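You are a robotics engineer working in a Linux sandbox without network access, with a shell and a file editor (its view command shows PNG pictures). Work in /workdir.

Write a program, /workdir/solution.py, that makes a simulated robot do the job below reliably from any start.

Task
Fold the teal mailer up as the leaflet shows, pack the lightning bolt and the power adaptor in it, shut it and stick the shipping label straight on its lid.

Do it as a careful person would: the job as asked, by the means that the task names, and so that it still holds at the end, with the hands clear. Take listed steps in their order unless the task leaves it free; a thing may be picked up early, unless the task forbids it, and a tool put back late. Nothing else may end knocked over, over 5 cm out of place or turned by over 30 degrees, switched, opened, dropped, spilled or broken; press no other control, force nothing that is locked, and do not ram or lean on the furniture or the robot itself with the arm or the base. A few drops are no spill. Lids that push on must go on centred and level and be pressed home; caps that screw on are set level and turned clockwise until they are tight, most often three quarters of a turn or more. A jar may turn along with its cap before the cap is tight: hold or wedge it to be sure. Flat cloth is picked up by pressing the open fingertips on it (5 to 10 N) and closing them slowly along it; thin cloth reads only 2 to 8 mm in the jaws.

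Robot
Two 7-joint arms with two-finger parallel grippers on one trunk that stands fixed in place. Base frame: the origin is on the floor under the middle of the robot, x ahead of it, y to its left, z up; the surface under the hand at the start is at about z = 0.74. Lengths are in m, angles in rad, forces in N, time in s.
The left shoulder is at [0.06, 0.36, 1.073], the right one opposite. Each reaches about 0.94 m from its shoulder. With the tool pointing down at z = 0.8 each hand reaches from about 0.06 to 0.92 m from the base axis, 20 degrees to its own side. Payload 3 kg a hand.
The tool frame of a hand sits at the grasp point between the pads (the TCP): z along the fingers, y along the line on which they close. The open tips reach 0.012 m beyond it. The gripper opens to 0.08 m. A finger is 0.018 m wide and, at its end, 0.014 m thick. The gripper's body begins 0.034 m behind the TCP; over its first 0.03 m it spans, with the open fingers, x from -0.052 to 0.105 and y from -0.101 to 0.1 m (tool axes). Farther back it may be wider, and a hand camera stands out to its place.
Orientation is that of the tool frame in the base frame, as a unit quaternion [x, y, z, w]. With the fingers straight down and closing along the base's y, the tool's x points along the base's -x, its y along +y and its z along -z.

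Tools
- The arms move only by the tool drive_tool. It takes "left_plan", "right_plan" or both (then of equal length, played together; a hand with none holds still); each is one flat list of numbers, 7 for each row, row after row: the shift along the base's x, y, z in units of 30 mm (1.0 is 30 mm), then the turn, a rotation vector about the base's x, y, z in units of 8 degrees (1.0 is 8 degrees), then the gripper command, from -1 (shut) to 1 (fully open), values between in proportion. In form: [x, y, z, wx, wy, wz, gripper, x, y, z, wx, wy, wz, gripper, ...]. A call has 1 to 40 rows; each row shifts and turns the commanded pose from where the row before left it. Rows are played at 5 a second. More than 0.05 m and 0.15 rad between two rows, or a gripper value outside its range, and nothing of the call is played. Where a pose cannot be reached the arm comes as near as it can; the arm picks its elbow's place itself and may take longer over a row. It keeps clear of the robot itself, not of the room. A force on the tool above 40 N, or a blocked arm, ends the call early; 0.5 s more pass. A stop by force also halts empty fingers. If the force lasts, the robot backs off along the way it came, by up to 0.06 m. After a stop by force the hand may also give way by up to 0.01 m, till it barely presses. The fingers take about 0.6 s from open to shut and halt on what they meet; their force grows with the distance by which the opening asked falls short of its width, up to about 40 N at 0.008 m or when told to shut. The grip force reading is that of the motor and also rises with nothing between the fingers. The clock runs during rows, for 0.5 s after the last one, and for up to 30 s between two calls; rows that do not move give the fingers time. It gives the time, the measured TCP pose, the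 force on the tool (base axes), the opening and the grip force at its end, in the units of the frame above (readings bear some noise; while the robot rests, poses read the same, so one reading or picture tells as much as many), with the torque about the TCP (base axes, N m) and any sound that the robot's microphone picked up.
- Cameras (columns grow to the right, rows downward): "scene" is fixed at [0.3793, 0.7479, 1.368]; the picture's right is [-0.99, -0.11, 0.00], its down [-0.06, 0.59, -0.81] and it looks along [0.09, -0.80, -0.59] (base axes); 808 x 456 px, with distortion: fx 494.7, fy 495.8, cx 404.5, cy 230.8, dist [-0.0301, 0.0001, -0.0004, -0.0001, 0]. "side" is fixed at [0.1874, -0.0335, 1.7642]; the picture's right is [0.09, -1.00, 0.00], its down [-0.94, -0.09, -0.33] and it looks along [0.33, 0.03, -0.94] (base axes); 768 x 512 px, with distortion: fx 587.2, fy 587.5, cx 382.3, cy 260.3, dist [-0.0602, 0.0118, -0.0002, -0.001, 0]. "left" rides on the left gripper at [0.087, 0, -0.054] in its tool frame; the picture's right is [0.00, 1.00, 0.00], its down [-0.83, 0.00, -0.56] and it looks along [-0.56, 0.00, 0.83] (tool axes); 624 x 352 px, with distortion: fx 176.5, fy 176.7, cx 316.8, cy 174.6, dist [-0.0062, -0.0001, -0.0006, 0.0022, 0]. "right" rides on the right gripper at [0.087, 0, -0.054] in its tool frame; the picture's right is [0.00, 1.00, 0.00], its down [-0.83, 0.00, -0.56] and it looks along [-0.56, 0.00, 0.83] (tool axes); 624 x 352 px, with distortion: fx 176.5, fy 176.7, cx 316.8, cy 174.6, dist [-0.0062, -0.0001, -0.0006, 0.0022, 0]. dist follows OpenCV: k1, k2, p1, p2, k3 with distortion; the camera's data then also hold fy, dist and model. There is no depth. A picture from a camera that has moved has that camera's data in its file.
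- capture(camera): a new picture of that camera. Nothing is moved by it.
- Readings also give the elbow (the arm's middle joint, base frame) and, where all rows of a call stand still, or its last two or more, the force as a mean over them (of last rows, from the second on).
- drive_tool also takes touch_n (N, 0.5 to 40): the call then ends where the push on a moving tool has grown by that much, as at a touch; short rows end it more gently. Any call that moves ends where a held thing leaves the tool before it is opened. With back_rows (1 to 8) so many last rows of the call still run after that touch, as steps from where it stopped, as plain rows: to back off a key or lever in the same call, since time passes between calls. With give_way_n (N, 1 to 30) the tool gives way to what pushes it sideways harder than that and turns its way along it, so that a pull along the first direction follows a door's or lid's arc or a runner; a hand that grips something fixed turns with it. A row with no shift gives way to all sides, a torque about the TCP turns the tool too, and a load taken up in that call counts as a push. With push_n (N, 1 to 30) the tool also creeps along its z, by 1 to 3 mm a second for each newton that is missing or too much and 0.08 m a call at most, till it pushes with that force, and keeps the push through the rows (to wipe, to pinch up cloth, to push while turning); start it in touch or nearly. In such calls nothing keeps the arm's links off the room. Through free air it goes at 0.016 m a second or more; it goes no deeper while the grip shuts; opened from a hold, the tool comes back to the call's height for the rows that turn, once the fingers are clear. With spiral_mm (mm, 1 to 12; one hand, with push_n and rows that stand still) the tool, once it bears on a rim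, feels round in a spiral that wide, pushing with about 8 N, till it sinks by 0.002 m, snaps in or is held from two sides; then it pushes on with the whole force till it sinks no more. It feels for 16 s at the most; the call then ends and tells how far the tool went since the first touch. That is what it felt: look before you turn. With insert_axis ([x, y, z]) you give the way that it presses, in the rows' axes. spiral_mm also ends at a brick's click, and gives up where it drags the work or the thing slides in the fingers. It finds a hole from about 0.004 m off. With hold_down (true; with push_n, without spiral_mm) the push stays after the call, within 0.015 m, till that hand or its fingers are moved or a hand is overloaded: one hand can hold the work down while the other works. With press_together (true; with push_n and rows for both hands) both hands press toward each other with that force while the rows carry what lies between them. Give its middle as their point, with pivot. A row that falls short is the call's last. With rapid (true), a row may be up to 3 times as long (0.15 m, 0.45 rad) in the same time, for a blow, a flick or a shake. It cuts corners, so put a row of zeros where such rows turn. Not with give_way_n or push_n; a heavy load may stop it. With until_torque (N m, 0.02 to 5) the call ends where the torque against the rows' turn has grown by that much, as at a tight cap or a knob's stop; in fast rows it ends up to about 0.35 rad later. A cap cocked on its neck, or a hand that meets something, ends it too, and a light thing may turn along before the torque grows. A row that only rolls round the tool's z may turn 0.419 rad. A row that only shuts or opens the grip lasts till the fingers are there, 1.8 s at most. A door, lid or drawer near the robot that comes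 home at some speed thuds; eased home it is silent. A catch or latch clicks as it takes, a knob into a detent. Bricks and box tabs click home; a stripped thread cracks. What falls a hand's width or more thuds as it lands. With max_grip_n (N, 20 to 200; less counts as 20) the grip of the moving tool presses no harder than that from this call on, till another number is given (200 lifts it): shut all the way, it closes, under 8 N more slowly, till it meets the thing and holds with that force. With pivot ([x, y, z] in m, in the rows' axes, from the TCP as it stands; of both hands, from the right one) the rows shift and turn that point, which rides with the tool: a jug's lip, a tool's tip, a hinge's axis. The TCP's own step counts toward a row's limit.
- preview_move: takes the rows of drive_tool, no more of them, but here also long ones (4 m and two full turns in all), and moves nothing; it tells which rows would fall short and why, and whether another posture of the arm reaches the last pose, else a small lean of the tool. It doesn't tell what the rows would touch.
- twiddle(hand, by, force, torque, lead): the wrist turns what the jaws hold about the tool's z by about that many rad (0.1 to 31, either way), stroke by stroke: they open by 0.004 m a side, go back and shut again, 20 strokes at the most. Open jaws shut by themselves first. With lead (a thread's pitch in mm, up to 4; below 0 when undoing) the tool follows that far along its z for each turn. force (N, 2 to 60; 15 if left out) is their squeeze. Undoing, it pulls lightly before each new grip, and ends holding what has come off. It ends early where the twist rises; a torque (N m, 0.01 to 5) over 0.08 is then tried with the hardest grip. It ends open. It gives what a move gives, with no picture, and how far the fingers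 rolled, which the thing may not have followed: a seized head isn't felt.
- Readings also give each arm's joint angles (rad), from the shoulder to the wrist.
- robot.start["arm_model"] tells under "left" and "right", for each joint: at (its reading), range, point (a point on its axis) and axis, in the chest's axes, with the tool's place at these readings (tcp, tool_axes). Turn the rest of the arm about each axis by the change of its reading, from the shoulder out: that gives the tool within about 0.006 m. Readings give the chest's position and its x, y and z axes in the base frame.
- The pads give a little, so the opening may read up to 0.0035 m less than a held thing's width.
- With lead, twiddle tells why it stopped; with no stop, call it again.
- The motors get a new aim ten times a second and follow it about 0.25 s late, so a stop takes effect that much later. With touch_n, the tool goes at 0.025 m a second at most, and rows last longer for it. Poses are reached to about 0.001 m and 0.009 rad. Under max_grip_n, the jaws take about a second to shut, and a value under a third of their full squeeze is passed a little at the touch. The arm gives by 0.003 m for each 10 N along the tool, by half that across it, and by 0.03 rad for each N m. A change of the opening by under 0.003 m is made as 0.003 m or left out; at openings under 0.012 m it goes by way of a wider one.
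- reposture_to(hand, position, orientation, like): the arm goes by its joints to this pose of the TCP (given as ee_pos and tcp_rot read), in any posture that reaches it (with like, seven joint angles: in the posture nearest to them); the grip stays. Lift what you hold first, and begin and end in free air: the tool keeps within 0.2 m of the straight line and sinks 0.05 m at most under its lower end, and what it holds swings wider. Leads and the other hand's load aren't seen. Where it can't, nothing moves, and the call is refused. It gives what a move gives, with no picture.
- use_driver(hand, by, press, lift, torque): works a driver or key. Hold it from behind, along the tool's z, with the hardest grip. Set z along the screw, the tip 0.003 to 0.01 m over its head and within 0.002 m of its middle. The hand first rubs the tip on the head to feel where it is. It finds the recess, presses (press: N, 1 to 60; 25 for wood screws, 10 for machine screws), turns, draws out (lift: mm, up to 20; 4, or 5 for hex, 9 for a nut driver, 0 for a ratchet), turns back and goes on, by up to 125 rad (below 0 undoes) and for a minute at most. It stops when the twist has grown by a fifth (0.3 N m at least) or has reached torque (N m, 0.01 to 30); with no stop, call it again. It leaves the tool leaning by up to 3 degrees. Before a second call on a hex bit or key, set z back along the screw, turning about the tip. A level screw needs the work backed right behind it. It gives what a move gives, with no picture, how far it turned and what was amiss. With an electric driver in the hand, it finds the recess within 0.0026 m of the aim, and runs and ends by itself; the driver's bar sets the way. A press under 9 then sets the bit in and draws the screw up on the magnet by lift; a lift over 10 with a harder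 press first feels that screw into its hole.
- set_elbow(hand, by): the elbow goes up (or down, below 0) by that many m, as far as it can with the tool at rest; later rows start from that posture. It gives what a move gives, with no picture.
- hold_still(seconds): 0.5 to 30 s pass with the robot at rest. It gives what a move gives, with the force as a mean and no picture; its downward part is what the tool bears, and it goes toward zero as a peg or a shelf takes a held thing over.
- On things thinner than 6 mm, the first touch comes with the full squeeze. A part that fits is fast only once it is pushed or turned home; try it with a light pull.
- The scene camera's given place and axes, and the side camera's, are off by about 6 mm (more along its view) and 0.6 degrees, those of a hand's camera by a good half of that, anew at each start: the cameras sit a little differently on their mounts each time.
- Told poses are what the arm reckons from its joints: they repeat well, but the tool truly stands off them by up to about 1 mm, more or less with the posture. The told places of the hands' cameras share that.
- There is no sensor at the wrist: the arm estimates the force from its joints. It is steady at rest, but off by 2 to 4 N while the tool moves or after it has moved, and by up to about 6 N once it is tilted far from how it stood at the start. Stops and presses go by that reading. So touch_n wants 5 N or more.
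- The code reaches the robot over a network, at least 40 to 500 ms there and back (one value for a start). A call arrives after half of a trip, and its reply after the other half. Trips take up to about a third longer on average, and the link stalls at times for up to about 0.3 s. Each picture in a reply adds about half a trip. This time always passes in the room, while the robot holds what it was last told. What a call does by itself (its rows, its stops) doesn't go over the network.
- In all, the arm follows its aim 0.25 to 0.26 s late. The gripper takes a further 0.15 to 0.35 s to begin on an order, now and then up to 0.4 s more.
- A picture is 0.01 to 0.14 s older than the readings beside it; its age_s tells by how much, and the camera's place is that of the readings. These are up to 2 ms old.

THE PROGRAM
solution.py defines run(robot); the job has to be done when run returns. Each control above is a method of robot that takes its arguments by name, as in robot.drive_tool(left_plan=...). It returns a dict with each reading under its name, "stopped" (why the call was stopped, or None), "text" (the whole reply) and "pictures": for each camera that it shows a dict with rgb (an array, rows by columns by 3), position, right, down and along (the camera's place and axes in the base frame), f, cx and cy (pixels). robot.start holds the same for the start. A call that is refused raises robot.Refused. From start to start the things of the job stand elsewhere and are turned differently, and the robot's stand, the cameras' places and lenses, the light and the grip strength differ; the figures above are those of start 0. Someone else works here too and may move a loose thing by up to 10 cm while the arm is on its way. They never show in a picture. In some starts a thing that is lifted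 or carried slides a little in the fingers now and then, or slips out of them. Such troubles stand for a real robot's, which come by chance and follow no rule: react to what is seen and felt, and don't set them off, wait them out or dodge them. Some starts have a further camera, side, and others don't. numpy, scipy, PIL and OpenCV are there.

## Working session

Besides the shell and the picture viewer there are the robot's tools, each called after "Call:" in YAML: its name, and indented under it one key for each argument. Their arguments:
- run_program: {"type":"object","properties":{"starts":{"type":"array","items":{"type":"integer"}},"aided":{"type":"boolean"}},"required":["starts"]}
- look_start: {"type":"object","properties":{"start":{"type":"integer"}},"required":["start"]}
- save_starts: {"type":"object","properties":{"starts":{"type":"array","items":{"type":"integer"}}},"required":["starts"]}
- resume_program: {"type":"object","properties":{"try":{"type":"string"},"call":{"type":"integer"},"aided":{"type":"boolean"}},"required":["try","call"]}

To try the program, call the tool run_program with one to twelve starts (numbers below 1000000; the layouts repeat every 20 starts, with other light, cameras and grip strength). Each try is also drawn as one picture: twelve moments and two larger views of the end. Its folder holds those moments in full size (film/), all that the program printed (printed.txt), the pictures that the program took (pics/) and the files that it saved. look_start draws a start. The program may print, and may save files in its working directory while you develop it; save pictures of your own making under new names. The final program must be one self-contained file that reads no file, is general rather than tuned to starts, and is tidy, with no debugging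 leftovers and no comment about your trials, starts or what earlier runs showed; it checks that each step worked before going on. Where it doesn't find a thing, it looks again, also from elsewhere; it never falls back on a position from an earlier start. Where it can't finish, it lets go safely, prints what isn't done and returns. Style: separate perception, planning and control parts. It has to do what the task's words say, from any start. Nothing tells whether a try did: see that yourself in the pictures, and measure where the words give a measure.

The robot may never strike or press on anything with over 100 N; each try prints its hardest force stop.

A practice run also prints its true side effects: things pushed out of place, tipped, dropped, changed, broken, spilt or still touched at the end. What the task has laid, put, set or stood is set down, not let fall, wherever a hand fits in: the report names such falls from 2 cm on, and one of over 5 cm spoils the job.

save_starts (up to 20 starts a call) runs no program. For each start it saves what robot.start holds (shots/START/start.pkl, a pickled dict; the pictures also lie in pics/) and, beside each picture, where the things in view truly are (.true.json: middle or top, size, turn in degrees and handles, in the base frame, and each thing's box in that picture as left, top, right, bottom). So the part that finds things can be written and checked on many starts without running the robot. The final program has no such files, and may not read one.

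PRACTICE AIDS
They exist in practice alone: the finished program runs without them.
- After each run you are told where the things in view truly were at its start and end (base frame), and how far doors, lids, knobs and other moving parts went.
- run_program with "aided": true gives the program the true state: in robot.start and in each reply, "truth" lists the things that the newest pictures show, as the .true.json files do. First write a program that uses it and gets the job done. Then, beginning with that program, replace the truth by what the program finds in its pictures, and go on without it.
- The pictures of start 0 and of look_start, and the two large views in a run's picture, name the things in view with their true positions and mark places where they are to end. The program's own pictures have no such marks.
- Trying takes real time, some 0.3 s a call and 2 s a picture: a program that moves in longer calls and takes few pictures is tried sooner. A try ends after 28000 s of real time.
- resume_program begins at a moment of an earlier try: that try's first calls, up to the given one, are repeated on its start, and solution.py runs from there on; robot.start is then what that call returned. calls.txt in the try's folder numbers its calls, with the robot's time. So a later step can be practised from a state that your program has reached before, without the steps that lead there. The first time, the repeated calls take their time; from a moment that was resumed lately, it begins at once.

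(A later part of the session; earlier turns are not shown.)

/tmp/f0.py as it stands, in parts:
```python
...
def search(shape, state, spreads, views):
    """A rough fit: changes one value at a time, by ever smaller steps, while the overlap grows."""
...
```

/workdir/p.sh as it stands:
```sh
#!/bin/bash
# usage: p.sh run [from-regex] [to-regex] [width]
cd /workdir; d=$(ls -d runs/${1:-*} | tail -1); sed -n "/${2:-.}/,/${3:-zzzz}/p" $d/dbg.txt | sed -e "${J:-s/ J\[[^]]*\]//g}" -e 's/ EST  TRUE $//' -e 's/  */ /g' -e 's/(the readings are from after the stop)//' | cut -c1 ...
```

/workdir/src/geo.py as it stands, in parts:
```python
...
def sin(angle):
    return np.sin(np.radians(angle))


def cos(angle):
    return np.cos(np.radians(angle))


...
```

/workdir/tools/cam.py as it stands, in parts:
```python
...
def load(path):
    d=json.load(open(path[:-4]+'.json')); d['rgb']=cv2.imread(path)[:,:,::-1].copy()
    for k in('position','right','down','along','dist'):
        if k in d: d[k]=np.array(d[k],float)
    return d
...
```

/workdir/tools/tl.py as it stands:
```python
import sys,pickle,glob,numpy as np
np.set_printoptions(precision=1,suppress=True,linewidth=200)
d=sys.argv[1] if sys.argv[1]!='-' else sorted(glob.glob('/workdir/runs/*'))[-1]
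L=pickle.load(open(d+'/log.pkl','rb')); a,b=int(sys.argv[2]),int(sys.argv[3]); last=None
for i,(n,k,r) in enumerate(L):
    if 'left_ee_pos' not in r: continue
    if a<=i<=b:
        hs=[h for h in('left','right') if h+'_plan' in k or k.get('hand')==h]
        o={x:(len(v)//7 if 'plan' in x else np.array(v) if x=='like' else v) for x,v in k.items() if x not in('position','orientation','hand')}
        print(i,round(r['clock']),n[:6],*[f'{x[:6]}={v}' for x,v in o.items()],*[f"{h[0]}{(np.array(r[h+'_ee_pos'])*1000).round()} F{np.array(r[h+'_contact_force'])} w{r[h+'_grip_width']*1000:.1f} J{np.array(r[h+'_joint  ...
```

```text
truly, parts that move: teal mailer tuck flap turns from 90 (shut) to 0 (open) degrees: -0 at the start, -0 to 120.7 on the way, 88.1 at the end; teal mailer right inner wall turns from 90 (shut) to 0 (open) degrees: 0 at the start, -0.1 to 108.9 on the way, 90.8 at the end; teal mailer right wall top turns from 90 (shut) to 0 (open) degrees: 0 at the start, -0.3 to 99 on the way, 88.5 at the end; teal mailer right front ear turns from 90 (shut) to 0 (open) degrees: -0 at the start, -14.6 to 141.6 on the way, 89.5 at the end; teal mailer left lid wing turns from 90 (shut) to 0 (open) degrees: 0 at the start, -46.4 to 163.8 on the way, 94.4 at the end; teal mailer right outer wall turns from 90 (shut) to 0 (open) degrees: -0 at the start, -2.2 to 90.4 on the way, 89.6 at the end; teal mailer lid turns from 90 (shut) to 0 (open) degrees: -0 at the start, -0 to 91.5 on the way, 91.5 at the end; teal mailer right back ear turns from 90 (shut) to 0 (open) degrees: 0 at the start, -15.8 to 150.1 on the way, 89.5 at the end
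The mailer is folded, packed, shut and labelled.

start 102: the program ran to its end; ended at 1115 s after 525 calls; force stops 0; side effects: none; picture: runs/084_start102/film.png
truly, at the start (base frame, m): teal mailer middle [0.487, -0.149, 0.741], turned 17.0 degrees; lightning bolt middle [0.503, 0.276, 0.748], turned 108.0 degrees; teal mailer inside top [0.486, -0.145, 0.743], turned 17.0 degrees; power adaptor middle [0.32, 0.276, 0.751], turned -129.0 degrees; shipping label middle [0.508, -0.395, 0.815], turned -90.0 degrees; label feeder middle [0.546, -0.395, 0.777], turned -90.0 degrees; teal mailer front wall middle [0.513, -0.233, 0.741], turned to 0.0 degrees (shut 90.0, open 0.0); teal mailer left front ear middle [0.402, -0.266, 0.741], turned to -0.0 degrees (shut 90.0, open 0.0); teal mailer right front ear middle [0.622, -0.198, 0.741], turned to -0.0 degrees (shut 90.0, open 0.0); teal mailer left outer wall middle [0.367, -0.186, 0.741], turned to -0.0 degrees (shut 90.0, open 0.0); teal mailer left wall top middle [0.334, -0.196, 0.741], turned to 0.0 degrees (shut 90.0, open 0.0); teal mailer left inner wall middle [0.301, -0.206, 0.741], turned to 0.0 degrees (shut 90.0, open 0.0); teal mailer right outer wall middle [0.607, -0.113, 0.741], turned to -0.0 degrees (shut 90.0, open 0.0); teal mailer right lid wing middle [0.537, 0.049, 0.741], turned to 0.0 degrees (shut 90.0, open 0.0); mailer leaflet middle [0.829, -0.05, 0.873], turned -90.0 degrees; teal mailer back wall middle [0.461, -0.065, 0.741], turned to -0.0 degrees (shut 90.0, open 0.0)
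truly, at the end (base frame, m): teal mailer middle [0.474, 0.004, 0.741], turned -90.0 degrees; lightning bolt middle [0.47, 0.028, 0.751], turned 133.0 degrees; teal mailer inside top [0.478, 0.004, 0.743], turned -90.0 degrees; power adaptor middle [0.465, -0.033, 0.754], turned -1.0 degrees; shipping label middle [0.471, -0.02, 0.806], turned -90.0 degrees; teal mailer right wall top middle [0.475, -0.086, 0.805], turned to 89.1 degrees (shut 90.0, open 0.0); teal mailer left wall top middle [0.474, 0.094, 0.805], turned to 86.3 degrees (shut 90.0, open 0.0); teal mailer right lid wing middle [0.475, -0.076, 0.781], turned to 93.7 degrees (shut 90.0, open 0.0); teal mailer left lid wing middle [0.474, 0.085, 0.781], turned to 92.4 degrees (shut 90.0, open 0.0); teal mailer right outer wall middle [0.475, -0.09, 0.773], turned to 89.6 degrees (shut 90.0, open 0.0); teal mailer left outer wall middle [0.474, 0.098, 0.773], turned to 89.6 degrees (shut 90.0, open 0.0); teal mailer right inner wall middle [0.475, -0.082, 0.774], turned to 90.2 degrees (shut 90.0, open 0.0); teal mailer left inner wall middle [0.474, 0.09, 0.774], turned to 93.0 degrees (shut 90.0, open 0.0); teal mailer right front ear middle [0.443, -0.086, 0.772], turned to 89.5 degrees (shut 90.0, open 0.0); teal mailer right back ear middle [0.506, -0.086, 0.771], turned to 89.5 degrees (shut 90.0, open 0.0); teal mailer left front ear middle [0.442, 0.094, 0.772], turned to 89.5 degrees (shut 90.0, open 0.0)
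truly, parts that move: teal mailer front wall turns from 90 (shut) to 0 (open) degrees: 0 at the start, 0 to 143.8 on the way, 89.4 at the end; teal mailer left front ear turns from 90 (shut) to 0 (open) degrees: -0 at the start, -16 to 148.3 on the way, 89.5 at the end; teal mailer right front ear turns from 90 (shut) to 0 (open) degrees: -0 at the start, -16 to 141.4 on the way, 89.5 at the end; teal mailer left outer wall turns from 90 (shut) to 0 (open) degrees: -0 at the start, -0.1 to 90.4 on the way, 89.6 at the end; teal mailer left wall top turns from 90 (shut) to 0 (open) degrees: 0 at the start, -0.2 to 89.5 on the way, 86.3 at the end; teal mailer left inner wall turns from 90 (shut) to 0 (open) degrees: 0 at the start, 0 to 121.7 on the way, 93 at the end; teal mailer right outer wall turns from 90 (shut) to 0 (open) degrees: -0 at the start, -2.7 to 90.4 on the way, 89.6 at the end; teal mailer right lid wing turns from 90 (shut) to 0 (open) degrees: 0 at the start, 0 to 162.1 on the way, 93.7 at the end
Trouble in making room: stopped in row 2 (left hand): the arm was blocked (arm near the robot's body)
The mailer is folded, packed, shut and labelled.

start 103: the program ran to its end; ended at 938 s after 442 calls; force stops 0; side effects: none; picture: runs/084_start103/film.png
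truly, at the start (base frame, m): teal mailer middle [0.5, -0.037, 0.741], turned -86.0 degrees; lightning bolt middle [0.563, 0.415, 0.748], turned -150.0 degrees; teal mailer inside top [0.504, -0.036, 0.743], turned -86.0 degrees; power adaptor middle [0.621, 0.285, 0.751], turned -62.0 degrees; shipping label middle [0.695, -0.324, 0.815], turned -112.0 degrees; label feeder middle [0.73, -0.338, 0.777], turned -112.0 degrees; teal mailer left inner wall middle [0.486, 0.157, 0.741], turned to 0.0 degrees (shut 90.0, open 0.0); teal mailer right inner wall middle [0.514, -0.23, 0.741], turned to 0.0 degrees (shut 90.0, open 0.0); teal mailer right wall top middle [0.511, -0.196, 0.741], turned to 0.0 degrees (shut 90.0, open 0.0); teal mailer right back ear middle [0.595, -0.145, 0.741], turned to 0.0 degrees (shut 90.0, open 0.0); teal mailer left wall top middle [0.489, 0.123, 0.741], turned to 0.0 degrees (shut 90.0, open 0.0); teal mailer right outer wall middle [0.509, -0.161, 0.741], turned to -0.0 degrees (shut 90.0, open 0.0); teal mailer right lid wing middle [0.682, -0.129, 0.741], turned to 0.0 degrees (shut 90.0, open 0.0); teal mailer left outer wall middle [0.491, 0.088, 0.741], turned to -0.0 degrees (shut 90.0, open 0.0); teal mailer left back ear middle [0.578, 0.084, 0.741], turned to 0.0 degrees (shut 90.0, open 0.0); teal mailer right front ear middle [0.422, -0.157, 0.741], turned to -0.0 degrees (shut 90.0, open 0.0)
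truly, at the end (base frame, m): teal mailer middle [0.479, 0.004, 0.741], turned -90.0 degrees; lightning bolt middle [0.477, 0.028, 0.751], turned -44.0 degrees; teal mailer inside top [0.483, 0.004, 0.743], turned -90.0 degrees; power adaptor middle [0.476, -0.036, 0.754], turned 0.0 degrees; shipping label middle [0.477, -0.02, 0.804], turned -89.0 degrees; teal mailer left wall top middle [0.478, 0.094, 0.805], turned to 87.2 degrees (shut 90.0, open 0.0); teal mailer right wall top middle [0.48, -0.086, 0.805], turned to 90.4 degrees (shut 90.0, open 0.0); teal mailer right lid wing middle [0.481, -0.078, 0.779], turned to 90.0 degrees (shut 90.0, open 0.0); teal mailer left lid wing middle [0.479, 0.084, 0.779], turned to 93.9 degrees (shut 90.0, open 0.0); teal mailer right outer wall middle [0.48, -0.09, 0.773], turned to 89.6 degrees (shut 90.0, open 0.0); teal mailer left outer wall middle [0.478, 0.097, 0.773], turned to 89.6 degrees (shut 90.0, open 0.0); teal mailer left inner wall middle [0.478, 0.09, 0.774], turned to 92.1 degrees (shut 90.0, open 0.0); teal mailer right inner wall middle [0.48, -0.083, 0.773], turned to 89.0 degrees (shut 90.0, open 0.0); teal mailer right front ear middle [0.448, -0.087, 0.772], turned to 89.5 degrees (shut 90.0, open 0.0); teal mailer left front ear middle [0.446, 0.094, 0.772], turned to 89.5 degrees (shut 90.0, open 0.0); teal mailer left back ear middle [0.509, 0.094, 0.771], turned to 89.5 degrees (shut 90.0, open 0.0)
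truly, parts that move: teal mailer left inner wall turns from 90 (shut) to 0 (open) degrees: 0 at the start, 0 to 120.7 on the way, 92.1 at the end; teal mailer right inner wall turns from 90 (shut) to 0 (open) degrees: 0 at the start, 0 to 90.7 on the way, 89 at the end; teal mailer right wall top turns from 90 (shut) to 0 (open) degrees: 0 at the start, -0.1 to 91 on the way, 90.4 at the end; teal mailer right back ear turns from 90 (shut) to 0 (open) degrees: 0 at the start, -15.4 to 149.6 on the way, 89.5 at the end; teal mailer left wall top turns from 90 (shut) to 0 (open) degrees: 0 at the start, -0.3 to 89.7 on the way, 87.2 at the end; teal mailer right outer wall turns from 90 (shut) to 0 (open) degrees: -0 at the start, -2.2 to 90.4 on the way, 89.6 at the end; teal mailer right lid wing turns from 90 (shut) to 0 (open) degrees: 0 at the start, 0 to 159.7 on the way, 90 at the end; teal mailer left outer wall turns from 90 (shut) to 0 (open) degrees: -0 at the start, -0.1 to 90.4 on the way, 89.6 at the end
The mailer is folded, packed, shut and labelled.

start 104: the program ran to its end; ended at 1033 s after 478 calls; force stops 0; side effects: none; picture: runs/084_start104/film.png
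truly, at the start (base frame, m): teal mailer middle [0.519, 0.004, 0.741], turned -118.0 degrees; lightning bolt middle [0.448, 0.271, 0.748], turned -100.0 degrees; teal mailer inside top [0.522, 0.002, 0.743], turned -118.0 degrees; power adaptor middle [0.548, 0.219, 0.751], turned 58.0 degrees; shipping label middle [0.69, -0.424, 0.815], turned -84.0 degrees; teal mailer right back ear middle [0.543, -0.138, 0.741], turned to 0.0 degrees (shut 90.0, open 0.0); teal mailer right inner wall middle [0.429, -0.168, 0.741], turned to 0.0 degrees (shut 90.0, open 0.0); teal mailer right wall top middle [0.445, -0.138, 0.741], turned to 0.0 degrees (shut 90.0, open 0.0); teal mailer right outer wall middle [0.461, -0.107, 0.741], turned to -0.0 degrees (shut 90.0, open 0.0); teal mailer right lid wing middle [0.625, -0.17, 0.741], turned to 0.0 degrees (shut 90.0, open 0.0); teal mailer right front ear middle [0.389, -0.058, 0.741], turned to -0.0 degrees (shut 90.0, open 0.0); teal mailer back wall middle [0.597, -0.037, 0.741], turned to -0.0 degrees (shut 90.0, open 0.0); teal mailer left inner wall middle [0.609, 0.176, 0.741], turned to 0.0 degrees (shut 90.0, open 0.0); teal mailer lid middle [0.674, -0.076, 0.741], turned to -0.0 degrees (shut 90.0, open 0.0); teal mailer left wall top middle [0.593, 0.146, 0.741], turned to 0.0 degrees (shut 90.0, open 0.0); teal mailer left outer wall middle [0.577, 0.115, 0.741], turned to -0.0 degrees (shut 90.0, open 0.0)
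truly, at the end (base frame, m): teal mailer middle [0.476, 0.008, 0.741], turned -91.0 degrees; lightning bolt middle [0.473, 0.033, 0.751], turned -48.0 degrees; teal mailer inside top [0.48, 0.008, 0.743], turned -91.0 degrees; power adaptor middle [0.467, -0.029, 0.754], turned 178.0 degrees; shipping label middle [0.472, -0.018, 0.804], turned -91.0 degrees; teal mailer left wall top middle [0.477, 0.098, 0.805], turned to 87.1 degrees (shut 90.0, open 0.0); teal mailer right wall top middle [0.474, -0.082, 0.804], turned to 91.0 degrees (shut 90.0, open 0.0); teal mailer left lid wing middle [0.478, 0.088, 0.779], turned to 94.2 degrees (shut 90.0, open 0.0); teal mailer right lid wing middle [0.475, -0.072, 0.779], turned to 93.6 degrees (shut 90.0, open 0.0); teal mailer left outer wall middle [0.477, 0.102, 0.773], turned to 89.6 degrees (shut 90.0, open 0.0); teal mailer right outer wall middle [0.474, -0.085, 0.773], turned to 89.6 degrees (shut 90.0, open 0.0); teal mailer left inner wall middle [0.477, 0.095, 0.774], turned to 92.3 degrees (shut 90.0, open 0.0); teal mailer right inner wall middle [0.474, -0.078, 0.773], turned to 88.3 degrees (shut 90.0, open 0.0); teal mailer left front ear middle [0.445, 0.099, 0.772], turned to 89.5 degrees (shut 90.0, open 0.0); teal mailer left back ear middle [0.508, 0.098, 0.771], turned to 89.5 degrees (shut 90.0, open 0.0); teal mailer right front ear middle [0.442, -0.081, 0.772], turned to 89.5 degrees (shut 90.0, open 0.0)
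truly, parts that move: teal mailer right back ear turns from 90 (shut) to 0 (open) degrees: 0 at the start, -15.7 to 147.2 on the way, 89.5 at the end; teal mailer right inner wall turns from 90 (shut) to 0 (open) degrees: 0 at the start, -0.2 to 97.9 on the way, 88.3 at the end; teal mailer right wall top turns from 90 (shut) to 0 (open) degrees: 0 at the start, -0.4 to 97.8 on the way, 91 at the end; teal mailer right outer wall turns from 90 (shut) to 0 (open) degrees: -0 at the start, -2.4 to 90.4 on the way, 89.6 at the end; teal mailer right lid wing turns from 90 (shut) to 0 (open) degrees: 0 at the start, -0.1 to 160.5 on the way, 93.6 at the end; teal mailer right front ear turns from 90 (shut) to 0 (open) degrees: -0 at the start, -17.6 to 143.1 on the way, 89.5 at the end; teal mailer back wall turns from 90 (shut) to 0 (open) degrees: -0 at the start, -0.1 to 143.4 on the way, 90.9 at the end; teal mailer left inner wall turns from 90 (shut) to 0 (open) degrees: 0 at the start, 0 to 120.7 on the way, 92.3 at the end
The mailer is folded, packed, shut and labelled.

start 106: the program ran to its end; ended at 867 s after 465 calls; force stops 0; side effects: none; picture: runs/084_start106/film.png
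truly, at the start (base frame, m): teal mailer middle [0.457, -0.013, 0.741], turned -78.0 degrees; lightning bolt middle [0.744, 0.174, 0.748], turned 7.0 degrees; teal mailer inside top [0.461, -0.013, 0.743], turned -78.0 degrees; power adaptor middle [0.574, 0.371, 0.751], turned 39.0 degrees; shipping label middle [0.643, -0.276, 0.815], turned -94.0 degrees; teal mailer left inner wall middle [0.418, 0.177, 0.741], turned to 0.0 degrees (shut 90.0, open 0.0); teal mailer left wall top middle [0.425, 0.143, 0.741], turned to 0.0 degrees (shut 90.0, open 0.0); teal mailer left back ear middle [0.519, 0.117, 0.741], turned to 0.0 degrees (shut 90.0, open 0.0); teal mailer left outer wall middle [0.432, 0.109, 0.741], turned to -0.0 degrees (shut 90.0, open 0.0); teal mailer left lid wing middle [0.607, 0.125, 0.741], turned to 0.0 degrees (shut 90.0, open 0.0); teal mailer right inner wall middle [0.495, -0.204, 0.741], turned to 0.0 degrees (shut 90.0, open 0.0); teal mailer right wall top middle [0.489, -0.17, 0.741], turned to 0.0 degrees (shut 90.0, open 0.0); label feeder middle [0.681, -0.279, 0.777], turned -94.0 degrees; teal mailer right outer wall middle [0.482, -0.136, 0.741], turned to -0.0 degrees (shut 90.0, open 0.0); teal mailer right back ear middle [0.565, -0.109, 0.741], turned to 0.0 degrees (shut 90.0, open 0.0); teal mailer right front ear middle [0.395, -0.143, 0.741], turned to -0.0 degrees (shut 90.0, open 0.0)
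truly, at the end (base frame, m): teal mailer middle [0.469, 0.011, 0.741], turned -91.0 degrees; lightning bolt middle [0.466, 0.036, 0.751], turned -47.0 degrees; teal mailer inside top [0.473, 0.011, 0.743], turned -91.0 degrees; power adaptor middle [0.459, -0.027, 0.754], turned -3.0 degrees; shipping label middle [0.465, -0.012, 0.806], turned -91.0 degrees; teal mailer right wall top middle [0.468, -0.08, 0.805], turned to 88.2 degrees (shut 90.0, open 0.0); teal mailer left wall top middle [0.47, 0.101, 0.805], turned to 87.2 degrees (shut 90.0, open 0.0); teal mailer right lid wing middle [0.468, -0.071, 0.781], turned to 91.2 degrees (shut 90.0, open 0.0); teal mailer left lid wing middle [0.47, 0.092, 0.781], turned to 92.8 degrees (shut 90.0, open 0.0); teal mailer right outer wall middle [0.468, -0.083, 0.773], turned to 89.6 degrees (shut 90.0, open 0.0); teal mailer left outer wall middle [0.47, 0.104, 0.773], turned to 89.6 degrees (shut 90.0, open 0.0); teal mailer right inner wall middle [0.468, -0.076, 0.774], turned to 91.2 degrees (shut 90.0, open 0.0); teal mailer left inner wall middle [0.47, 0.097, 0.774], turned to 92.2 degrees (shut 90.0, open 0.0); teal mailer right back ear middle [0.499, -0.08, 0.771], turned to 89.5 degrees (shut 90.0, open 0.0); teal mailer left front ear middle [0.438, 0.101, 0.772], turned to 89.5 degrees (shut 90.0, open 0.0); teal mailer left back ear middle [0.501, 0.1, 0.771], turned to 89.5 degrees (shut 90.0, open 0.0)
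truly, parts that move: teal mailer left inner wall turns from 90 (shut) to 0 (open) degrees: 0 at the start, 0 to 117.5 on the way, 92.2 at the end; teal mailer left wall top turns from 90 (shut) to 0 (open) degrees: 0 at the start, -0.3 to 89.7 on the way, 87.2 at the end; teal mailer left back ear turns from 90 (shut) to 0 (open) degrees: 0 at the start, -14.6 to 153.1 on the way, 89.5 at the end; teal mailer left outer wall turns from 90 (shut) to 0 (open) degrees: -0 at the start, -0 to 90.4 on the way, 89.6 at the end; teal mailer left lid wing turns from 90 (shut) to 0 (open) degrees: 0 at the start, -40.5 to 161.4 on the way, 92.8 at the end; teal mailer right inner wall turns from 90 (shut) to 0 (open) degrees: 0 at the start, -0.4 to 108.7 on the way, 91.2 at the end; teal mailer right wall top turns from 90 (shut) to 0 (open) degrees: 0 at the start, -0.7 to 98.7 on the way, 88.2 at the end; teal mailer right outer wall turns from 90 (shut) to 0 (open) degrees: -0 at the start, -2.7 to 90.4 on the way, 89.6 at the end
The mailer is folded, packed, shut and labelled.

start 107: the program ran to its end; ended at 954 s after 450 calls; force stops 0; side effects: none; picture: runs/084_start107/film.png
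truly, at the start (base frame, m): teal mailer middle [0.513, 0.171, 0.741], turned -54.0 degrees; lightning bolt middle [0.641, 0.442, 0.748], turned -56.0 degrees; teal mailer inside top [0.516, 0.173, 0.743], turned -54.0 degrees; power adaptor middle [0.487, 0.374, 0.751], turned -126.0 degrees; shipping label middle [0.555, -0.231, 0.815], turned -89.0 degrees; teal mailer right front ear middle [0.51, 0.027, 0.741], turned to -0.0 degrees (shut 90.0, open 0.0); label feeder middle [0.593, -0.231, 0.777], turned -89.0 degrees; teal mailer left inner wall middle [0.399, 0.328, 0.741], turned to 0.0 degrees (shut 90.0, open 0.0); teal mailer right inner wall middle [0.627, 0.014, 0.741], turned to 0.0 degrees (shut 90.0, open 0.0); teal mailer right wall top middle [0.607, 0.041, 0.741], turned to 0.0 degrees (shut 90.0, open 0.0); teal mailer left back ear middle [0.515, 0.315, 0.741], turned to 0.0 degrees (shut 90.0, open 0.0); teal mailer left wall top middle [0.419, 0.3, 0.741], turned to 0.0 degrees (shut 90.0, open 0.0); teal mailer right outer wall middle [0.586, 0.07, 0.741], turned to -0.0 degrees (shut 90.0, open 0.0); teal mailer left lid wing middle [0.593, 0.359, 0.741], turned to 0.0 degrees (shut 90.0, open 0.0); teal mailer left outer wall middle [0.439, 0.272, 0.741], turned to -0.0 degrees (shut 90.0, open 0.0); teal mailer front wall middle [0.442, 0.119, 0.741], turned to 0.0 degrees (shut 90.0, open 0.0)
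truly, at the end (base frame, m): teal mailer middle [0.489, 0.001, 0.741], turned -94.0 degrees; lightning bolt middle [0.488, 0.024, 0.751], turned -50.0 degrees; teal mailer inside top [0.493, 0.001, 0.743], turned -94.0 degrees; power adaptor middle [0.478, -0.036, 0.754], turned -4.0 degrees; shipping label middle [0.484, -0.023, 0.804], turned -93.0 degrees; teal mailer left wall top middle [0.495, 0.091, 0.805], turned to 87.7 degrees (shut 90.0, open 0.0); teal mailer right wall top middle [0.483, -0.089, 0.804], turned to 91.3 degrees (shut 90.0, open 0.0); teal mailer left lid wing middle [0.496, 0.081, 0.779], turned to 93.0 degrees (shut 90.0, open 0.0); teal mailer right lid wing middle [0.485, -0.08, 0.779], turned to 93.1 degrees (shut 90.0, open 0.0); teal mailer left outer wall middle [0.496, 0.094, 0.773], turned to 89.6 degrees (shut 90.0, open 0.0); teal mailer right outer wall middle [0.483, -0.092, 0.773], turned to 89.6 degrees (shut 90.0, open 0.0); teal mailer left inner wall middle [0.495, 0.087, 0.774], turned to 91.7 degrees (shut 90.0, open 0.0); teal mailer left front ear middle [0.464, 0.093, 0.772], turned to 89.5 degrees (shut 90.0, open 0.0); teal mailer right inner wall middle [0.483, -0.085, 0.773], turned to 88.1 degrees (shut 90.0, open 0.0); teal mailer right back ear middle [0.514, -0.091, 0.771], turned to 89.5 degrees (shut 90.0, open 0.0); teal mailer right front ear middle [0.451, -0.087, 0.772], turned to 89.5 degrees (shut 90.0, open 0.0)
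truly, parts that move: teal mailer right front ear turns from 90 (shut) to 0 (open) degrees: -0 at the start, -15.8 to 146.4 on the way, 89.5 at the end; teal mailer left inner wall turns from 90 (shut) to 0 (open) degrees: 0 at the start, 0 to 116 on the way, 91.7 at the end; teal mailer right inner wall turns from 90 (shut) to 0 (open) degrees: 0 at the start, 0 to 89.4 on the way, 88.1 at the end; teal mailer right wall top turns from 90 (shut) to 0 (open) degrees: 0 at the start, -0.2 to 98.9 on the way, 91.3 at the end; teal mailer left back ear turns from 90 (shut) to 0 (open) degrees: 0 at the start, -18 to 157.4 on the way, 89.5 at the end; teal mailer left wall top turns from 90 (shut) to 0 (open) degrees: 0 at the start, -0.4 to 89.8 on the way, 87.7 at the end; teal mailer right outer wall turns from 90 (shut) to 0 (open) degrees: -0 at the start, -2 to 90.4 on the way, 89.6 at the end; teal mailer left lid wing turns from 90 (shut) to 0 (open) degrees: 0 at the start, -43.6 to 160.9 on the way, 93 at the end
The mailer is folded, packed, shut and labelled.

start 108: the program ran to its end; ended at 926 s after 465 calls; force stops 1, the hardest at 40 N; side effects: none; picture: runs/084_start108/film.png
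truly, at the start (base frame, m): teal mailer middle [0.462, 0.11, 0.741], turned -95.0 degrees; lightning bolt middle [0.675, 0.304, 0.748], turned -46.0 degrees; teal mailer inside top [0.466, 0.109, 0.743], turned -95.0 degrees; power adaptor middle [0.378, 0.355, 0.751], turned -34.0 degrees; shipping label middle [0.628, -0.293, 0.815], turned -60.0 degrees; teal mailer right wall top middle [0.447, -0.049, 0.741], turned to 0.0 degrees (shut 90.0, open 0.0); teal mailer right inner wall middle [0.443, -0.083, 0.741], turned to 0.0 degrees (shut 90.0, open 0.0); teal mailer right outer wall middle [0.45, -0.015, 0.741], turned to -0.0 degrees (shut 90.0, open 0.0); teal mailer right back ear middle [0.537, -0.013, 0.741], turned to 0.0 degrees (shut 90.0, open 0.0); teal mailer right front ear middle [0.365, 0.003, 0.741], turned to -0.0 degrees (shut 90.0, open 0.0); teal mailer right lid wing middle [0.626, -0.011, 0.741], turned to 0.0 degrees (shut 90.0, open 0.0); teal mailer back wall middle [0.549, 0.102, 0.741], turned to -0.0 degrees (shut 90.0, open 0.0); teal mailer front wall middle [0.374, 0.118, 0.741], turned to 0.0 degrees (shut 90.0, open 0.0); teal mailer lid middle [0.635, 0.094, 0.741], turned to -0.0 degrees (shut 90.0, open 0.0); teal mailer left inner wall middle [0.48, 0.303, 0.741], turned to 0.0 degrees (shut 90.0, open 0.0); teal mailer left wall top middle [0.477, 0.269, 0.741], turned to 0.0 degrees (shut 90.0, open 0.0)
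truly, at the end (base frame, m): teal mailer middle [0.473, 0.001, 0.741], turned -91.0 degrees; lightning bolt middle [0.47, 0.028, 0.751], turned -47.0 degrees; power adaptor middle [0.465, -0.035, 0.754], turned -2.0 degrees; shipping label middle [0.472, -0.021, 0.806], turned -91.0 degrees; teal mailer right wall top middle [0.471, -0.089, 0.805], turned to 89.4 degrees (shut 90.0, open 0.0); teal mailer left wall top middle [0.474, 0.092, 0.805], turned to 87.1 degrees (shut 90.0, open 0.0); teal mailer right lid wing middle [0.472, -0.079, 0.781], turned to 93.9 degrees (shut 90.0, open 0.0); teal mailer left lid wing middle [0.475, 0.082, 0.781], turned to 94.6 degrees (shut 90.0, open 0.0); teal mailer right outer wall middle [0.471, -0.092, 0.773], turned to 89.6 degrees (shut 90.0, open 0.0); teal mailer left outer wall middle [0.475, 0.095, 0.773], turned to 89.6 degrees (shut 90.0, open 0.0); teal mailer right inner wall middle [0.471, -0.085, 0.774], turned to 89.9 degrees (shut 90.0, open 0.0); teal mailer left inner wall middle [0.474, 0.088, 0.774], turned to 92.2 degrees (shut 90.0, open 0.0); teal mailer left front ear middle [0.443, 0.092, 0.772], turned to 89.5 degrees (shut 90.0, open 0.0); teal mailer left back ear middle [0.506, 0.091, 0.771], turned to 89.5 degrees (shut 90.0, open 0.0); teal mailer lid middle [0.474, 0.001, 0.804], turned to 89.8 degrees (shut 90.0, open 0.0); teal mailer tuck flap middle [0.419, 0.002, 0.776], turned to 89.7 degrees (shut 90.0, open 0.0)
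truly, parts that move: teal mailer right wall top turns from 90 (shut) to 0 (open) degrees: 0 at the start, -0.6 to 98.9 on the way, 89.4 at the end; teal mailer right inner wall turns from 90 (shut) to 0 (open) degrees: 0 at the start, -0.4 to 106.8 on the way, 89.9 at the end; teal mailer right outer wall turns from 90 (shut) to 0 (open) degrees: -0 at the start, -2.7 to 90.4 on the way, 89.6 at the end; teal mailer right back ear turns from 90 (shut) to 0 (open) degrees: 0 at the start, -13.9 to 148.1 on the way, 89.5 at the end; teal mailer right front ear turns from 90 (shut) to 0 (open) degrees: -0 at the start, -16 to 141.7 on the way, 89.5 at the end; teal mailer right lid wing turns from 90 (shut) to 0 (open) degrees: 0 at the start, -0.5 to 163 on the way, 93.9 at the end; teal mailer back wall turns from 90 (shut) to 0 (open) degrees: -0 at the start, -0.2 to 142.8 on the way, 90.5 at the end; teal mailer front wall turns from 90 (shut) to 0 (open) degrees: 0 at the start, 0 to 143.8 on the way, 89.4 at the end
The mailer is folded, packed, shut and labelled.

start 111: the program ran to its end; ended at 855 s after 451 calls; force stops 0; side effects: none; picture: runs/084_start111/film.png
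truly, at the start (base frame, m): teal mailer middle [0.566, 0.016, 0.741], turned -128.0 degrees; lightning bolt middle [0.692, 0.363, 0.748], turned -76.0 degrees; teal mailer inside top [0.569, 0.014, 0.743], turned -128.0 degrees; power adaptor middle [0.497, 0.277, 0.751], turned 5.0 degrees; shipping label middle [0.604, -0.387, 0.815], turned -77.0 degrees; teal mailer left front ear middle [0.568, 0.16, 0.741], turned to -0.0 degrees (shut 90.0, open 0.0); teal mailer left wall top middle [0.664, 0.143, 0.741], turned to 0.0 degrees (shut 90.0, open 0.0); teal mailer left outer wall middle [0.643, 0.115, 0.741], turned to -0.0 degrees (shut 90.0, open 0.0); label feeder middle [0.641, -0.379, 0.777], turned -77.0 degrees; teal mailer left inner wall middle [0.685, 0.17, 0.741], turned to 0.0 degrees (shut 90.0, open 0.0); teal mailer front wall middle [0.497, 0.07, 0.741], turned to 0.0 degrees (shut 90.0, open 0.0); teal mailer right lid wing middle [0.64, -0.174, 0.741], turned to 0.0 degrees (shut 90.0, open 0.0); teal mailer right back ear middle [0.565, -0.128, 0.741], turned to 0.0 degrees (shut 90.0, open 0.0); teal mailer right inner wall middle [0.448, -0.137, 0.741], turned to 0.0 degrees (shut 90.0, open 0.0); teal mailer right wall top middle [0.469, -0.11, 0.741], turned to 0.0 degrees (shut 90.0, open 0.0); teal mailer lid middle [0.704, -0.091, 0.741], turned to -0.0 degrees (shut 90.0, open 0.0)
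truly, at the end (base frame, m): teal mailer middle [0.49, 0.006, 0.741], turned -89.0 degrees; lightning bolt middle [0.488, 0.027, 0.751], turned -49.0 degrees; teal mailer inside top [0.494, 0.006, 0.743], turned -89.0 degrees; power adaptor middle [0.479, -0.032, 0.754], turned 1.0 degrees; shipping label middle [0.487, -0.019, 0.804], turned -88.0 degrees; teal mailer left wall top middle [0.489, 0.096, 0.805], turned to 86.0 degrees (shut 90.0, open 0.0); teal mailer right wall top middle [0.492, -0.084, 0.805], turned to 90.2 degrees (shut 90.0, open 0.0); teal mailer left lid wing middle [0.49, 0.087, 0.779], turned to 92.8 degrees (shut 90.0, open 0.0); teal mailer left outer wall middle [0.489, 0.099, 0.773], turned to 89.6 degrees (shut 90.0, open 0.0); teal mailer right lid wing middle [0.493, -0.075, 0.779], turned to 93.1 degrees (shut 90.0, open 0.0); teal mailer left inner wall middle [0.489, 0.092, 0.774], turned to 93.3 degrees (shut 90.0, open 0.0); teal mailer right outer wall middle [0.492, -0.088, 0.773], turned to 89.6 degrees (shut 90.0, open 0.0); teal mailer right inner wall middle [0.492, -0.081, 0.773], turned to 89.1 degrees (shut 90.0, open 0.0); teal mailer left front ear middle [0.457, 0.095, 0.772], turned to 89.5 degrees (shut 90.0, open 0.0); teal mailer left back ear middle [0.52, 0.096, 0.771], turned to 89.5 degrees (shut 90.0, open 0.0); teal mailer right front ear middle [0.46, -0.085, 0.772], turned to 89.5 degrees (shut 90.0, open 0.0)
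truly, parts that move: teal mailer left front ear turns from 90 (shut) to 0 (open) degrees: -0 at the start, -14 to 148.2 on the way, 89.5 at the end; teal mailer left wall top turns from 90 (shut) to 0 (open) degrees: 0 at the start, -0.3 to 89.4 on the way, 86 at the end; teal mailer left outer wall turns from 90 (shut) to 0 (open) degrees: -0 at the start, -0 to 90.4 on the way, 89.6 at the end; teal mailer left inner wall turns from 90 (shut) to 0 (open) degrees: 0 at the start, 0 to 121.5 on the way, 93.3 at the end; teal mailer front wall turns from 90 (shut) to 0 (open) degrees: 0 at the start, 0 to 143.1 on the way, 89.5 at the end; teal mailer right lid wing turns from 90 (shut) to 0 (open) degrees: 0 at the start, -0.5 to 161.7 on the way, 93.1 at the end; teal mailer right back ear turns from 90 (shut) to 0 (open) degrees: 0 at the start, -14.3 to 151.2 on the way, 89.5 at the end; teal mailer right inner wall turns from 90 (shut) to 0 (open) degrees: 0 at the start, 0 to 99.1 on the way, 89.1 at the end
The mailer is folded, packed, shut and labelled.
```

View /workdir/runs/084_start102/film.png

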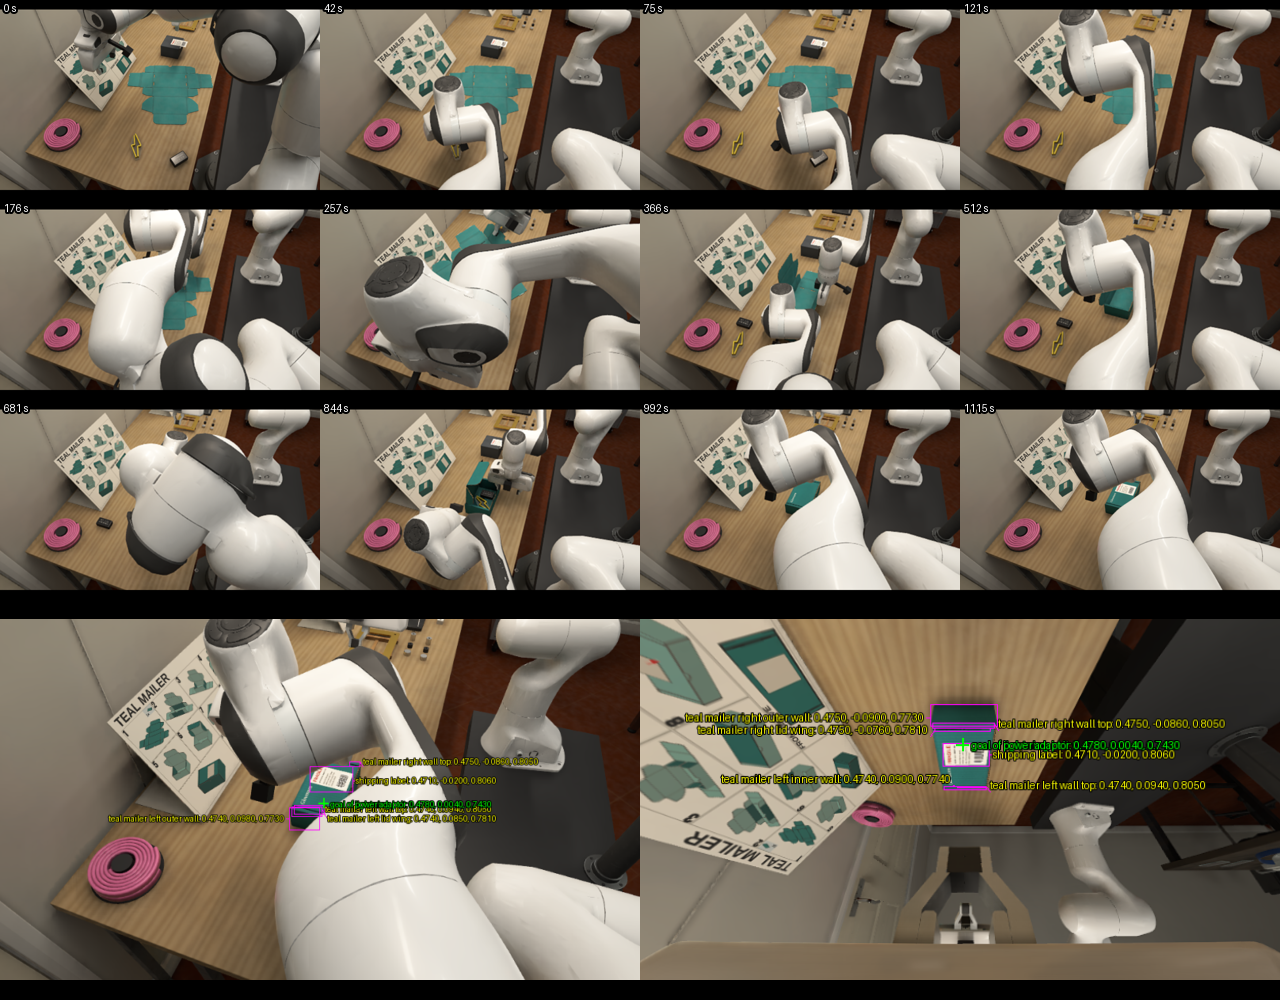

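```bash
cd /workdir; cp solution.py old/final_084.py; ls runs/084_start102 runs/084_start102/film; ls runs/084_start102/pics | tail -5
```

```text
runs/084_start102:
calls.txt
film
film.png
pics
printed.txt
solution.py

runs/084_start102/film:
00_0s.png
01_42s.png
02_75s.png
03_121s.png
04_176s.png
05_257s.png
06_366s.png
07_512s.png
08_681s.png
09_844s.png
10_992s.png
11_1115s.png
579_left.png
582_right.json
582_right.png
583_left.json
583_left.png
```

```bash
cd /workdir; cat > tools/ends.py <<'E'
import sys,glob,re
from PIL import Image,ImageDraw
ds=sorted(glob.glob('/workdir/runs/'+sys.argv[1]+'*')); W,H=300,300
S=Image.new('RGB',(W*5,H*((2*len(ds)+4)//5) if len(sys.argv)>2 else H*((len(ds)+4)//5)))
for i,d in enumerate(ds):
    p=sorted(glob.glob(d+'/pics/*_right.png'),key=lambda p:int(re.search(r'(\d+)_right',p)[1]))[-1]
    im=Image.open(p).convert('RGB').crop((262,70,362,170)).resize((W,H),Image.LANCZOS); ImageDraw.Draw(im).text((4,4),d.split('/')[-1],fill=(255,255,0)); S.paste(im,(i%5*W,i//5*H))
S.save('/workdir/view/ends.png')
E
python3 tools/ends.py 084
```

```text
(no output)
```

View /workdir/view/ends.png

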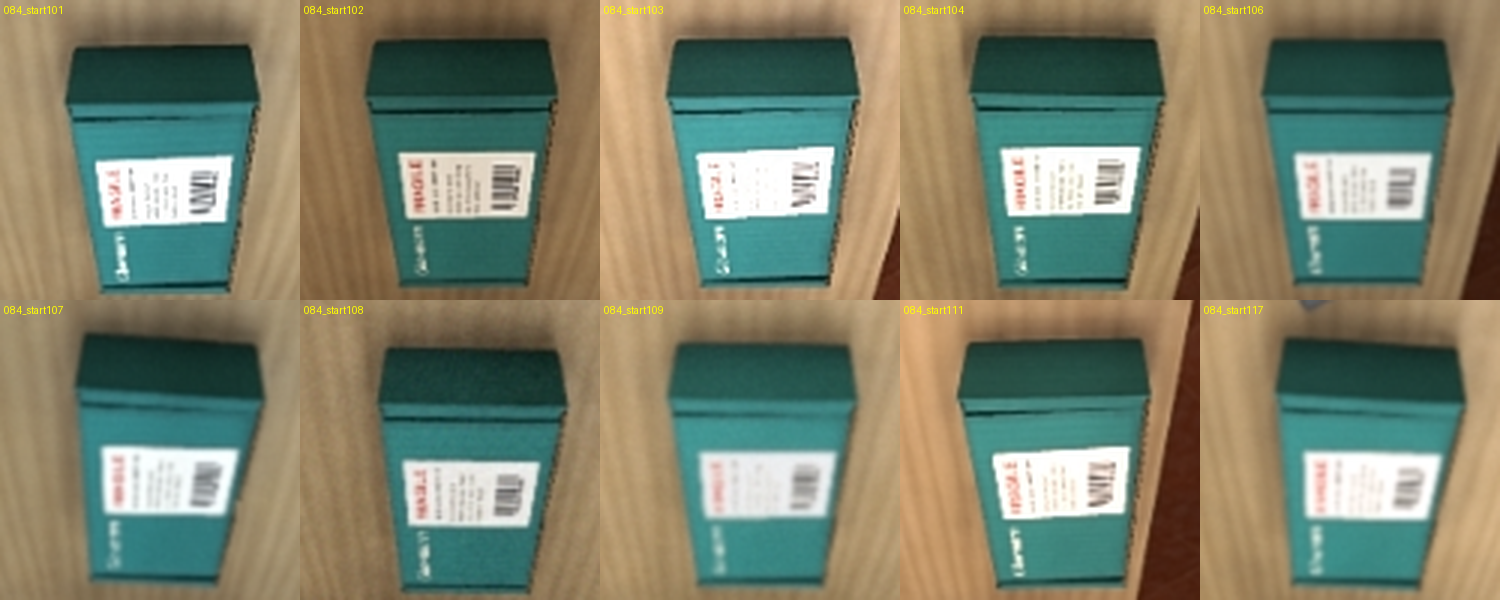

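```bash
cd /workdir; python3 - <<'E'
import glob,pickle,numpy as np
for d in sorted(glob.glob('runs/079*')+glob.glob('runs/080*')):
    F=pickle.load(open(d+'/fits.pkl','rb'))[0]; T=F[-1][4]; m,l=T['teal mailer'],T['shipping label']
    a=np.radians(m['yaw']); v=(np.array(l['centre'])-m['centre'])*1000
    print(d[5:],round(v[0]*np.cos(a)+v[1]*np.sin(a),1),round(-v[0]*np.sin(a)+v[1]*np.cos(a),1),round(l['yaw']-m['yaw'],1),end=' | ')
E
echo; python3 tools/tl.py runs/080_start13 66 88 | cut -c1-250; ./p.sh 080_start13 'raising the front' 'raising the back' 200 | head -20
```

```text
079_start1 24.0 -0.2 0.0 | 079_start11 25.1 -3.6 1.0 | 079_start2 25.0 -0.1 1.0 | 079_start3 24.0 1.0 0.0 | 079_start4 23.0 0.8 1.0 | 079_start6 25.0 2.0 0.0 | 079_start7 26.0 0.5 1.0 | 079_start8 25.0 -3.0 0.0 | 080_start0 24.0 -2.0 0.0 | 080_start10 24.3 -1.9 0.0 | 080_start12 24.0 -4.0 0.0 | 080_start13 24.0 -0.0 0.0 | 080_start14 24.0 -1.0 0.0 | 080_start15 23.0 -0.4 0.0 | 080_start16 23.9 -5.4 0.0 | 080_start18 24.0 -2.6 -1.0 | 080_start19 25.1 -3.1 0.0 | 080_start5 26.2 -4.1 -1.0 | 
67 104 drive_ left_p=3 right_=3 l[384. -36. 776.] F[1.3 1.2 1.5] w40.0 J[-0.5  1.4  1.2  2.1 -1.2  1.1 -1.3] r[246. -96. 759.] F[-1.1  0.3  1.8] w0.0 J[ 1.   0.3  0.   2.9  0.5 -0.   0.3] 
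68 106 drive_ right_=9 touch_=5 r[246. -97. 755.] F[-0.9  1.   1.6] w0.0 J[ 1.   0.3  0.1  2.9  0.5 -0.   0.3] stopped in row 6 (right hand): the force on the tool changed by as much as was asked; the 
69 107 drive_ right_=2 r[ 213. -106.  765.] F[-1.7 -0.8  0.1] w0.0 J[ 1.   0.3  0.2  2.9  0.6 -0.1  0.4] 
70 108 drive_ left_p=1 l[355. -43. 765.] F[1.2 0.9 0.7] w40.0 J[-0.5  1.4  1.2  2.2 -1.2  1.  -1.2] 
71 110 drive_ right_=17 left_p=17 l[353. -44. 758.] F[0.1 0.5 1.3] w40.0 J[-0.5  1.4  1.2  2.2 -1.2  1.  -1.2] r[ 213. -104.  753.] F[ 0.2 -0.3  0.2] w0.0 J[ 1.   0.3  0.2  2.9  0.6 -0.1  0.4] stopped in row 11 (right hand): the force on the tool pas
72 111 drive_ right_=1 r[ 212. -105.  754.] F[ 0.1 -0.1  0. ] w0.0 J[ 1.   0.3  0.2  2.9  0.6 -0.1  0.4] 
73 112 drive_ left_p=3 l[353. -43. 770.] F[ 0.3  1.2 -1.5] w40.0 J[-0.5  1.4  1.2  2.2 -1.2  1.  -1.2] 
74 115 drive_ right_=17 left_p=17 l[355. -44. 758.] F[-0.7  1.3  2.6] w40.0 J[-0.5  1.4  1.2  2.2 -1.2  1.  -1.3] r[ 214. -105.  752.] F[-0.8 -0.4  0.6] w0.0 J[ 1.   0.3  0.2  2.9  0.6 -0.1  0.3] stopped in row 12 (right hand): the force on the tool 
75 116 drive_ right_=1 r[ 212. -105.  754.] F[-0.5 -1.  -1.5] w0.0 J[ 1.   0.3  0.2  2.9  0.6 -0.1  0.4] 
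76 117 drive_ left_p=3 l[355. -43. 769.] F[ 0.   1.9 -1.4] w40.0 J[-0.5  1.4  1.2  2.2 -1.2  1.  -1.3] 
77 120 drive_ right_=17 left_p=17 l[355. -43. 758.] F[0.1 0.7 3.2] w40.0 J[-0.5  1.4  1.2  2.2 -1.2  1.  -1.3] r[ 214. -105.  752.] F[-1.6  0.9  0.7] w0.0 J[ 1.   0.3  0.2  2.9  0.6 -0.1  0.3] stopped in row 12 (right hand): the force on the tool pas
78 121 drive_ right_=1 r[ 213. -105.  754.] F[-1.3  1.  -0.4] w0.0 J[ 1.   0.3  0.2  2.9  0.6 -0.1  0.4] 
79 122 drive_ left_p=3 l[355. -43. 770.] F[ 0.4  1.3 -0.6] w40.0 J[-0.5  1.4  1.2  2.2 -1.2  1.  -1.3] 
80 125 drive_ right_=17 left_p=17 l[354. -43. 758.] F[-0.1  1.2  3.9] w40.0 J[-0.5  1.4  1.2  2.2 -1.2  1.  -1.3] r[ 214. -105.  752.] F[-0.8  1.6 -0.1] w0.0 J[ 1.   0.3  0.2  2.9  0.6 -0.1  0.3] stopped in row 11 (right hand): the force on the tool 
81 126 drive_ right_=1 r[ 211. -105.  754.] F[-1.   1.2 -0.5] w0.0 J[ 1.   0.3  0.2  2.9  0.6 -0.1  0.4] 
82 127 drive_ left_p=3 l[355. -43. 770.] F[ 1.1  2.2 -1.1] w40.0 J[-0.5  1.4  1.2  2.2 -1.2  1.  -1.3] 
83 131 drive_ right_=17 left_p=17 l[355. -43. 758.] F[ 6.1  6.  23.5] w40.2 J[-0.5  1.4  1.2  2.2 -1.2  1.  -1.3] r[ 215. -105.  752.] F[-12.3  -2.4   6.2] w0.2 J[ 1.   0.3  0.2  2.9  0.6 -0.1  0.3] 
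84 134 drive_ right_=12 r[ 235. -100.  799.] F[-13.5  -5.5   8.9] w0.0 J[ 1.4  0.1 -0.3  3.   0.3  0.1  0.5] 
85 135 drive_ right_=2 r[ 210. -105.  800.] F[-1.4  0.1  0.5] w0.0 J[ 1.5  0.1 -0.3  3.   0.3  0.1  0.6] 
86 140 drive_ right_=22 r[290. -86. 802.] F[-4.3 -0.3  0.5] w0.0 J[ 1.7  0.3 -0.7  2.9  0.1 -0.2  0.7] 
87 143 hold_s second=3 
88 145 drive_ right_=5 r[245. -97. 800.] F[-1.2  0.4 -0.2] w0.0 J[ 1.5  0.1 -0.5  3.   0.2  0.   0.6] 
87 #60 ==== raising the front wall 0:
101 #67 confirm: sup 0.82 at(335,-46,-76) err(0.2,-0.2,-0.4)
110 #72 top: r[ 27.5 -132.1 12.6] w0.0 F[0.3 0.1 0.2] l[ 1.4 17.9 18.1] w40.0 F[-0.5 0.2 1.3] box[-1. -1. 1.] -76/0 
115 #75 top: r[ 28.2 -130.9 12.4] w0.0 F[ 0.2 -0.9 0.6] l[ 1.7 20.2 18. ] w40.0 F[-1.4 -0.4 2.6] box[ 0. -1. 1.] -76/0 
120 #78 top: r[ 28.1 -131.1 12.5] w0.0 F[-1.3 -1.3 0.7] l[ 0.8 20.1 18. ] w40.0 F[-0.7 0.3 3.2] box[ 0. -1. 1.] -76/0 
125 #81 top: r[ 27.8 -131.2 12.3] w0.0 F[-1.7 -0.4 -0.1] l[ 0.9 19.6 17.9] w40.0 F[-1.2 0.2 3.9] box[ 0. -1. 1.] -76/0 
131 #84 in: r[ 28.1 -129.8 12.3] w0.2 F[ -0.6 -12.5 6.2] l[ 1.2 20.2 17.7] w40.2 F[-4.4 7.3 23.5] box[ 0. -1. 1.] -76/0 
134 #85 top: r[ 28.6 -110.1 58.7] w0.0 F[ 2.2 -14.4 8.9] l[ 1.4 20.4 17.7] w40.2 F[-5.2 9.7 23.4] box[ 1. -1. 1.] -76/0 f=46
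143 #88 over: r[ 27.4 -53.1 61.6] w0.0 F[-0.6 -4. 0.3] l[ 1.6 20.2 17.7] w40.2 F[-4.1 8.7 23.8] box[ 1. -1. 1.] -76/0 f=110
158 #96 look: sup 0.99 at(334,-48,-76) err(0.6,-0.2,-0.2) EST f=61 TRUE f=61
158 #96 ==== raising the back wall 0:
```

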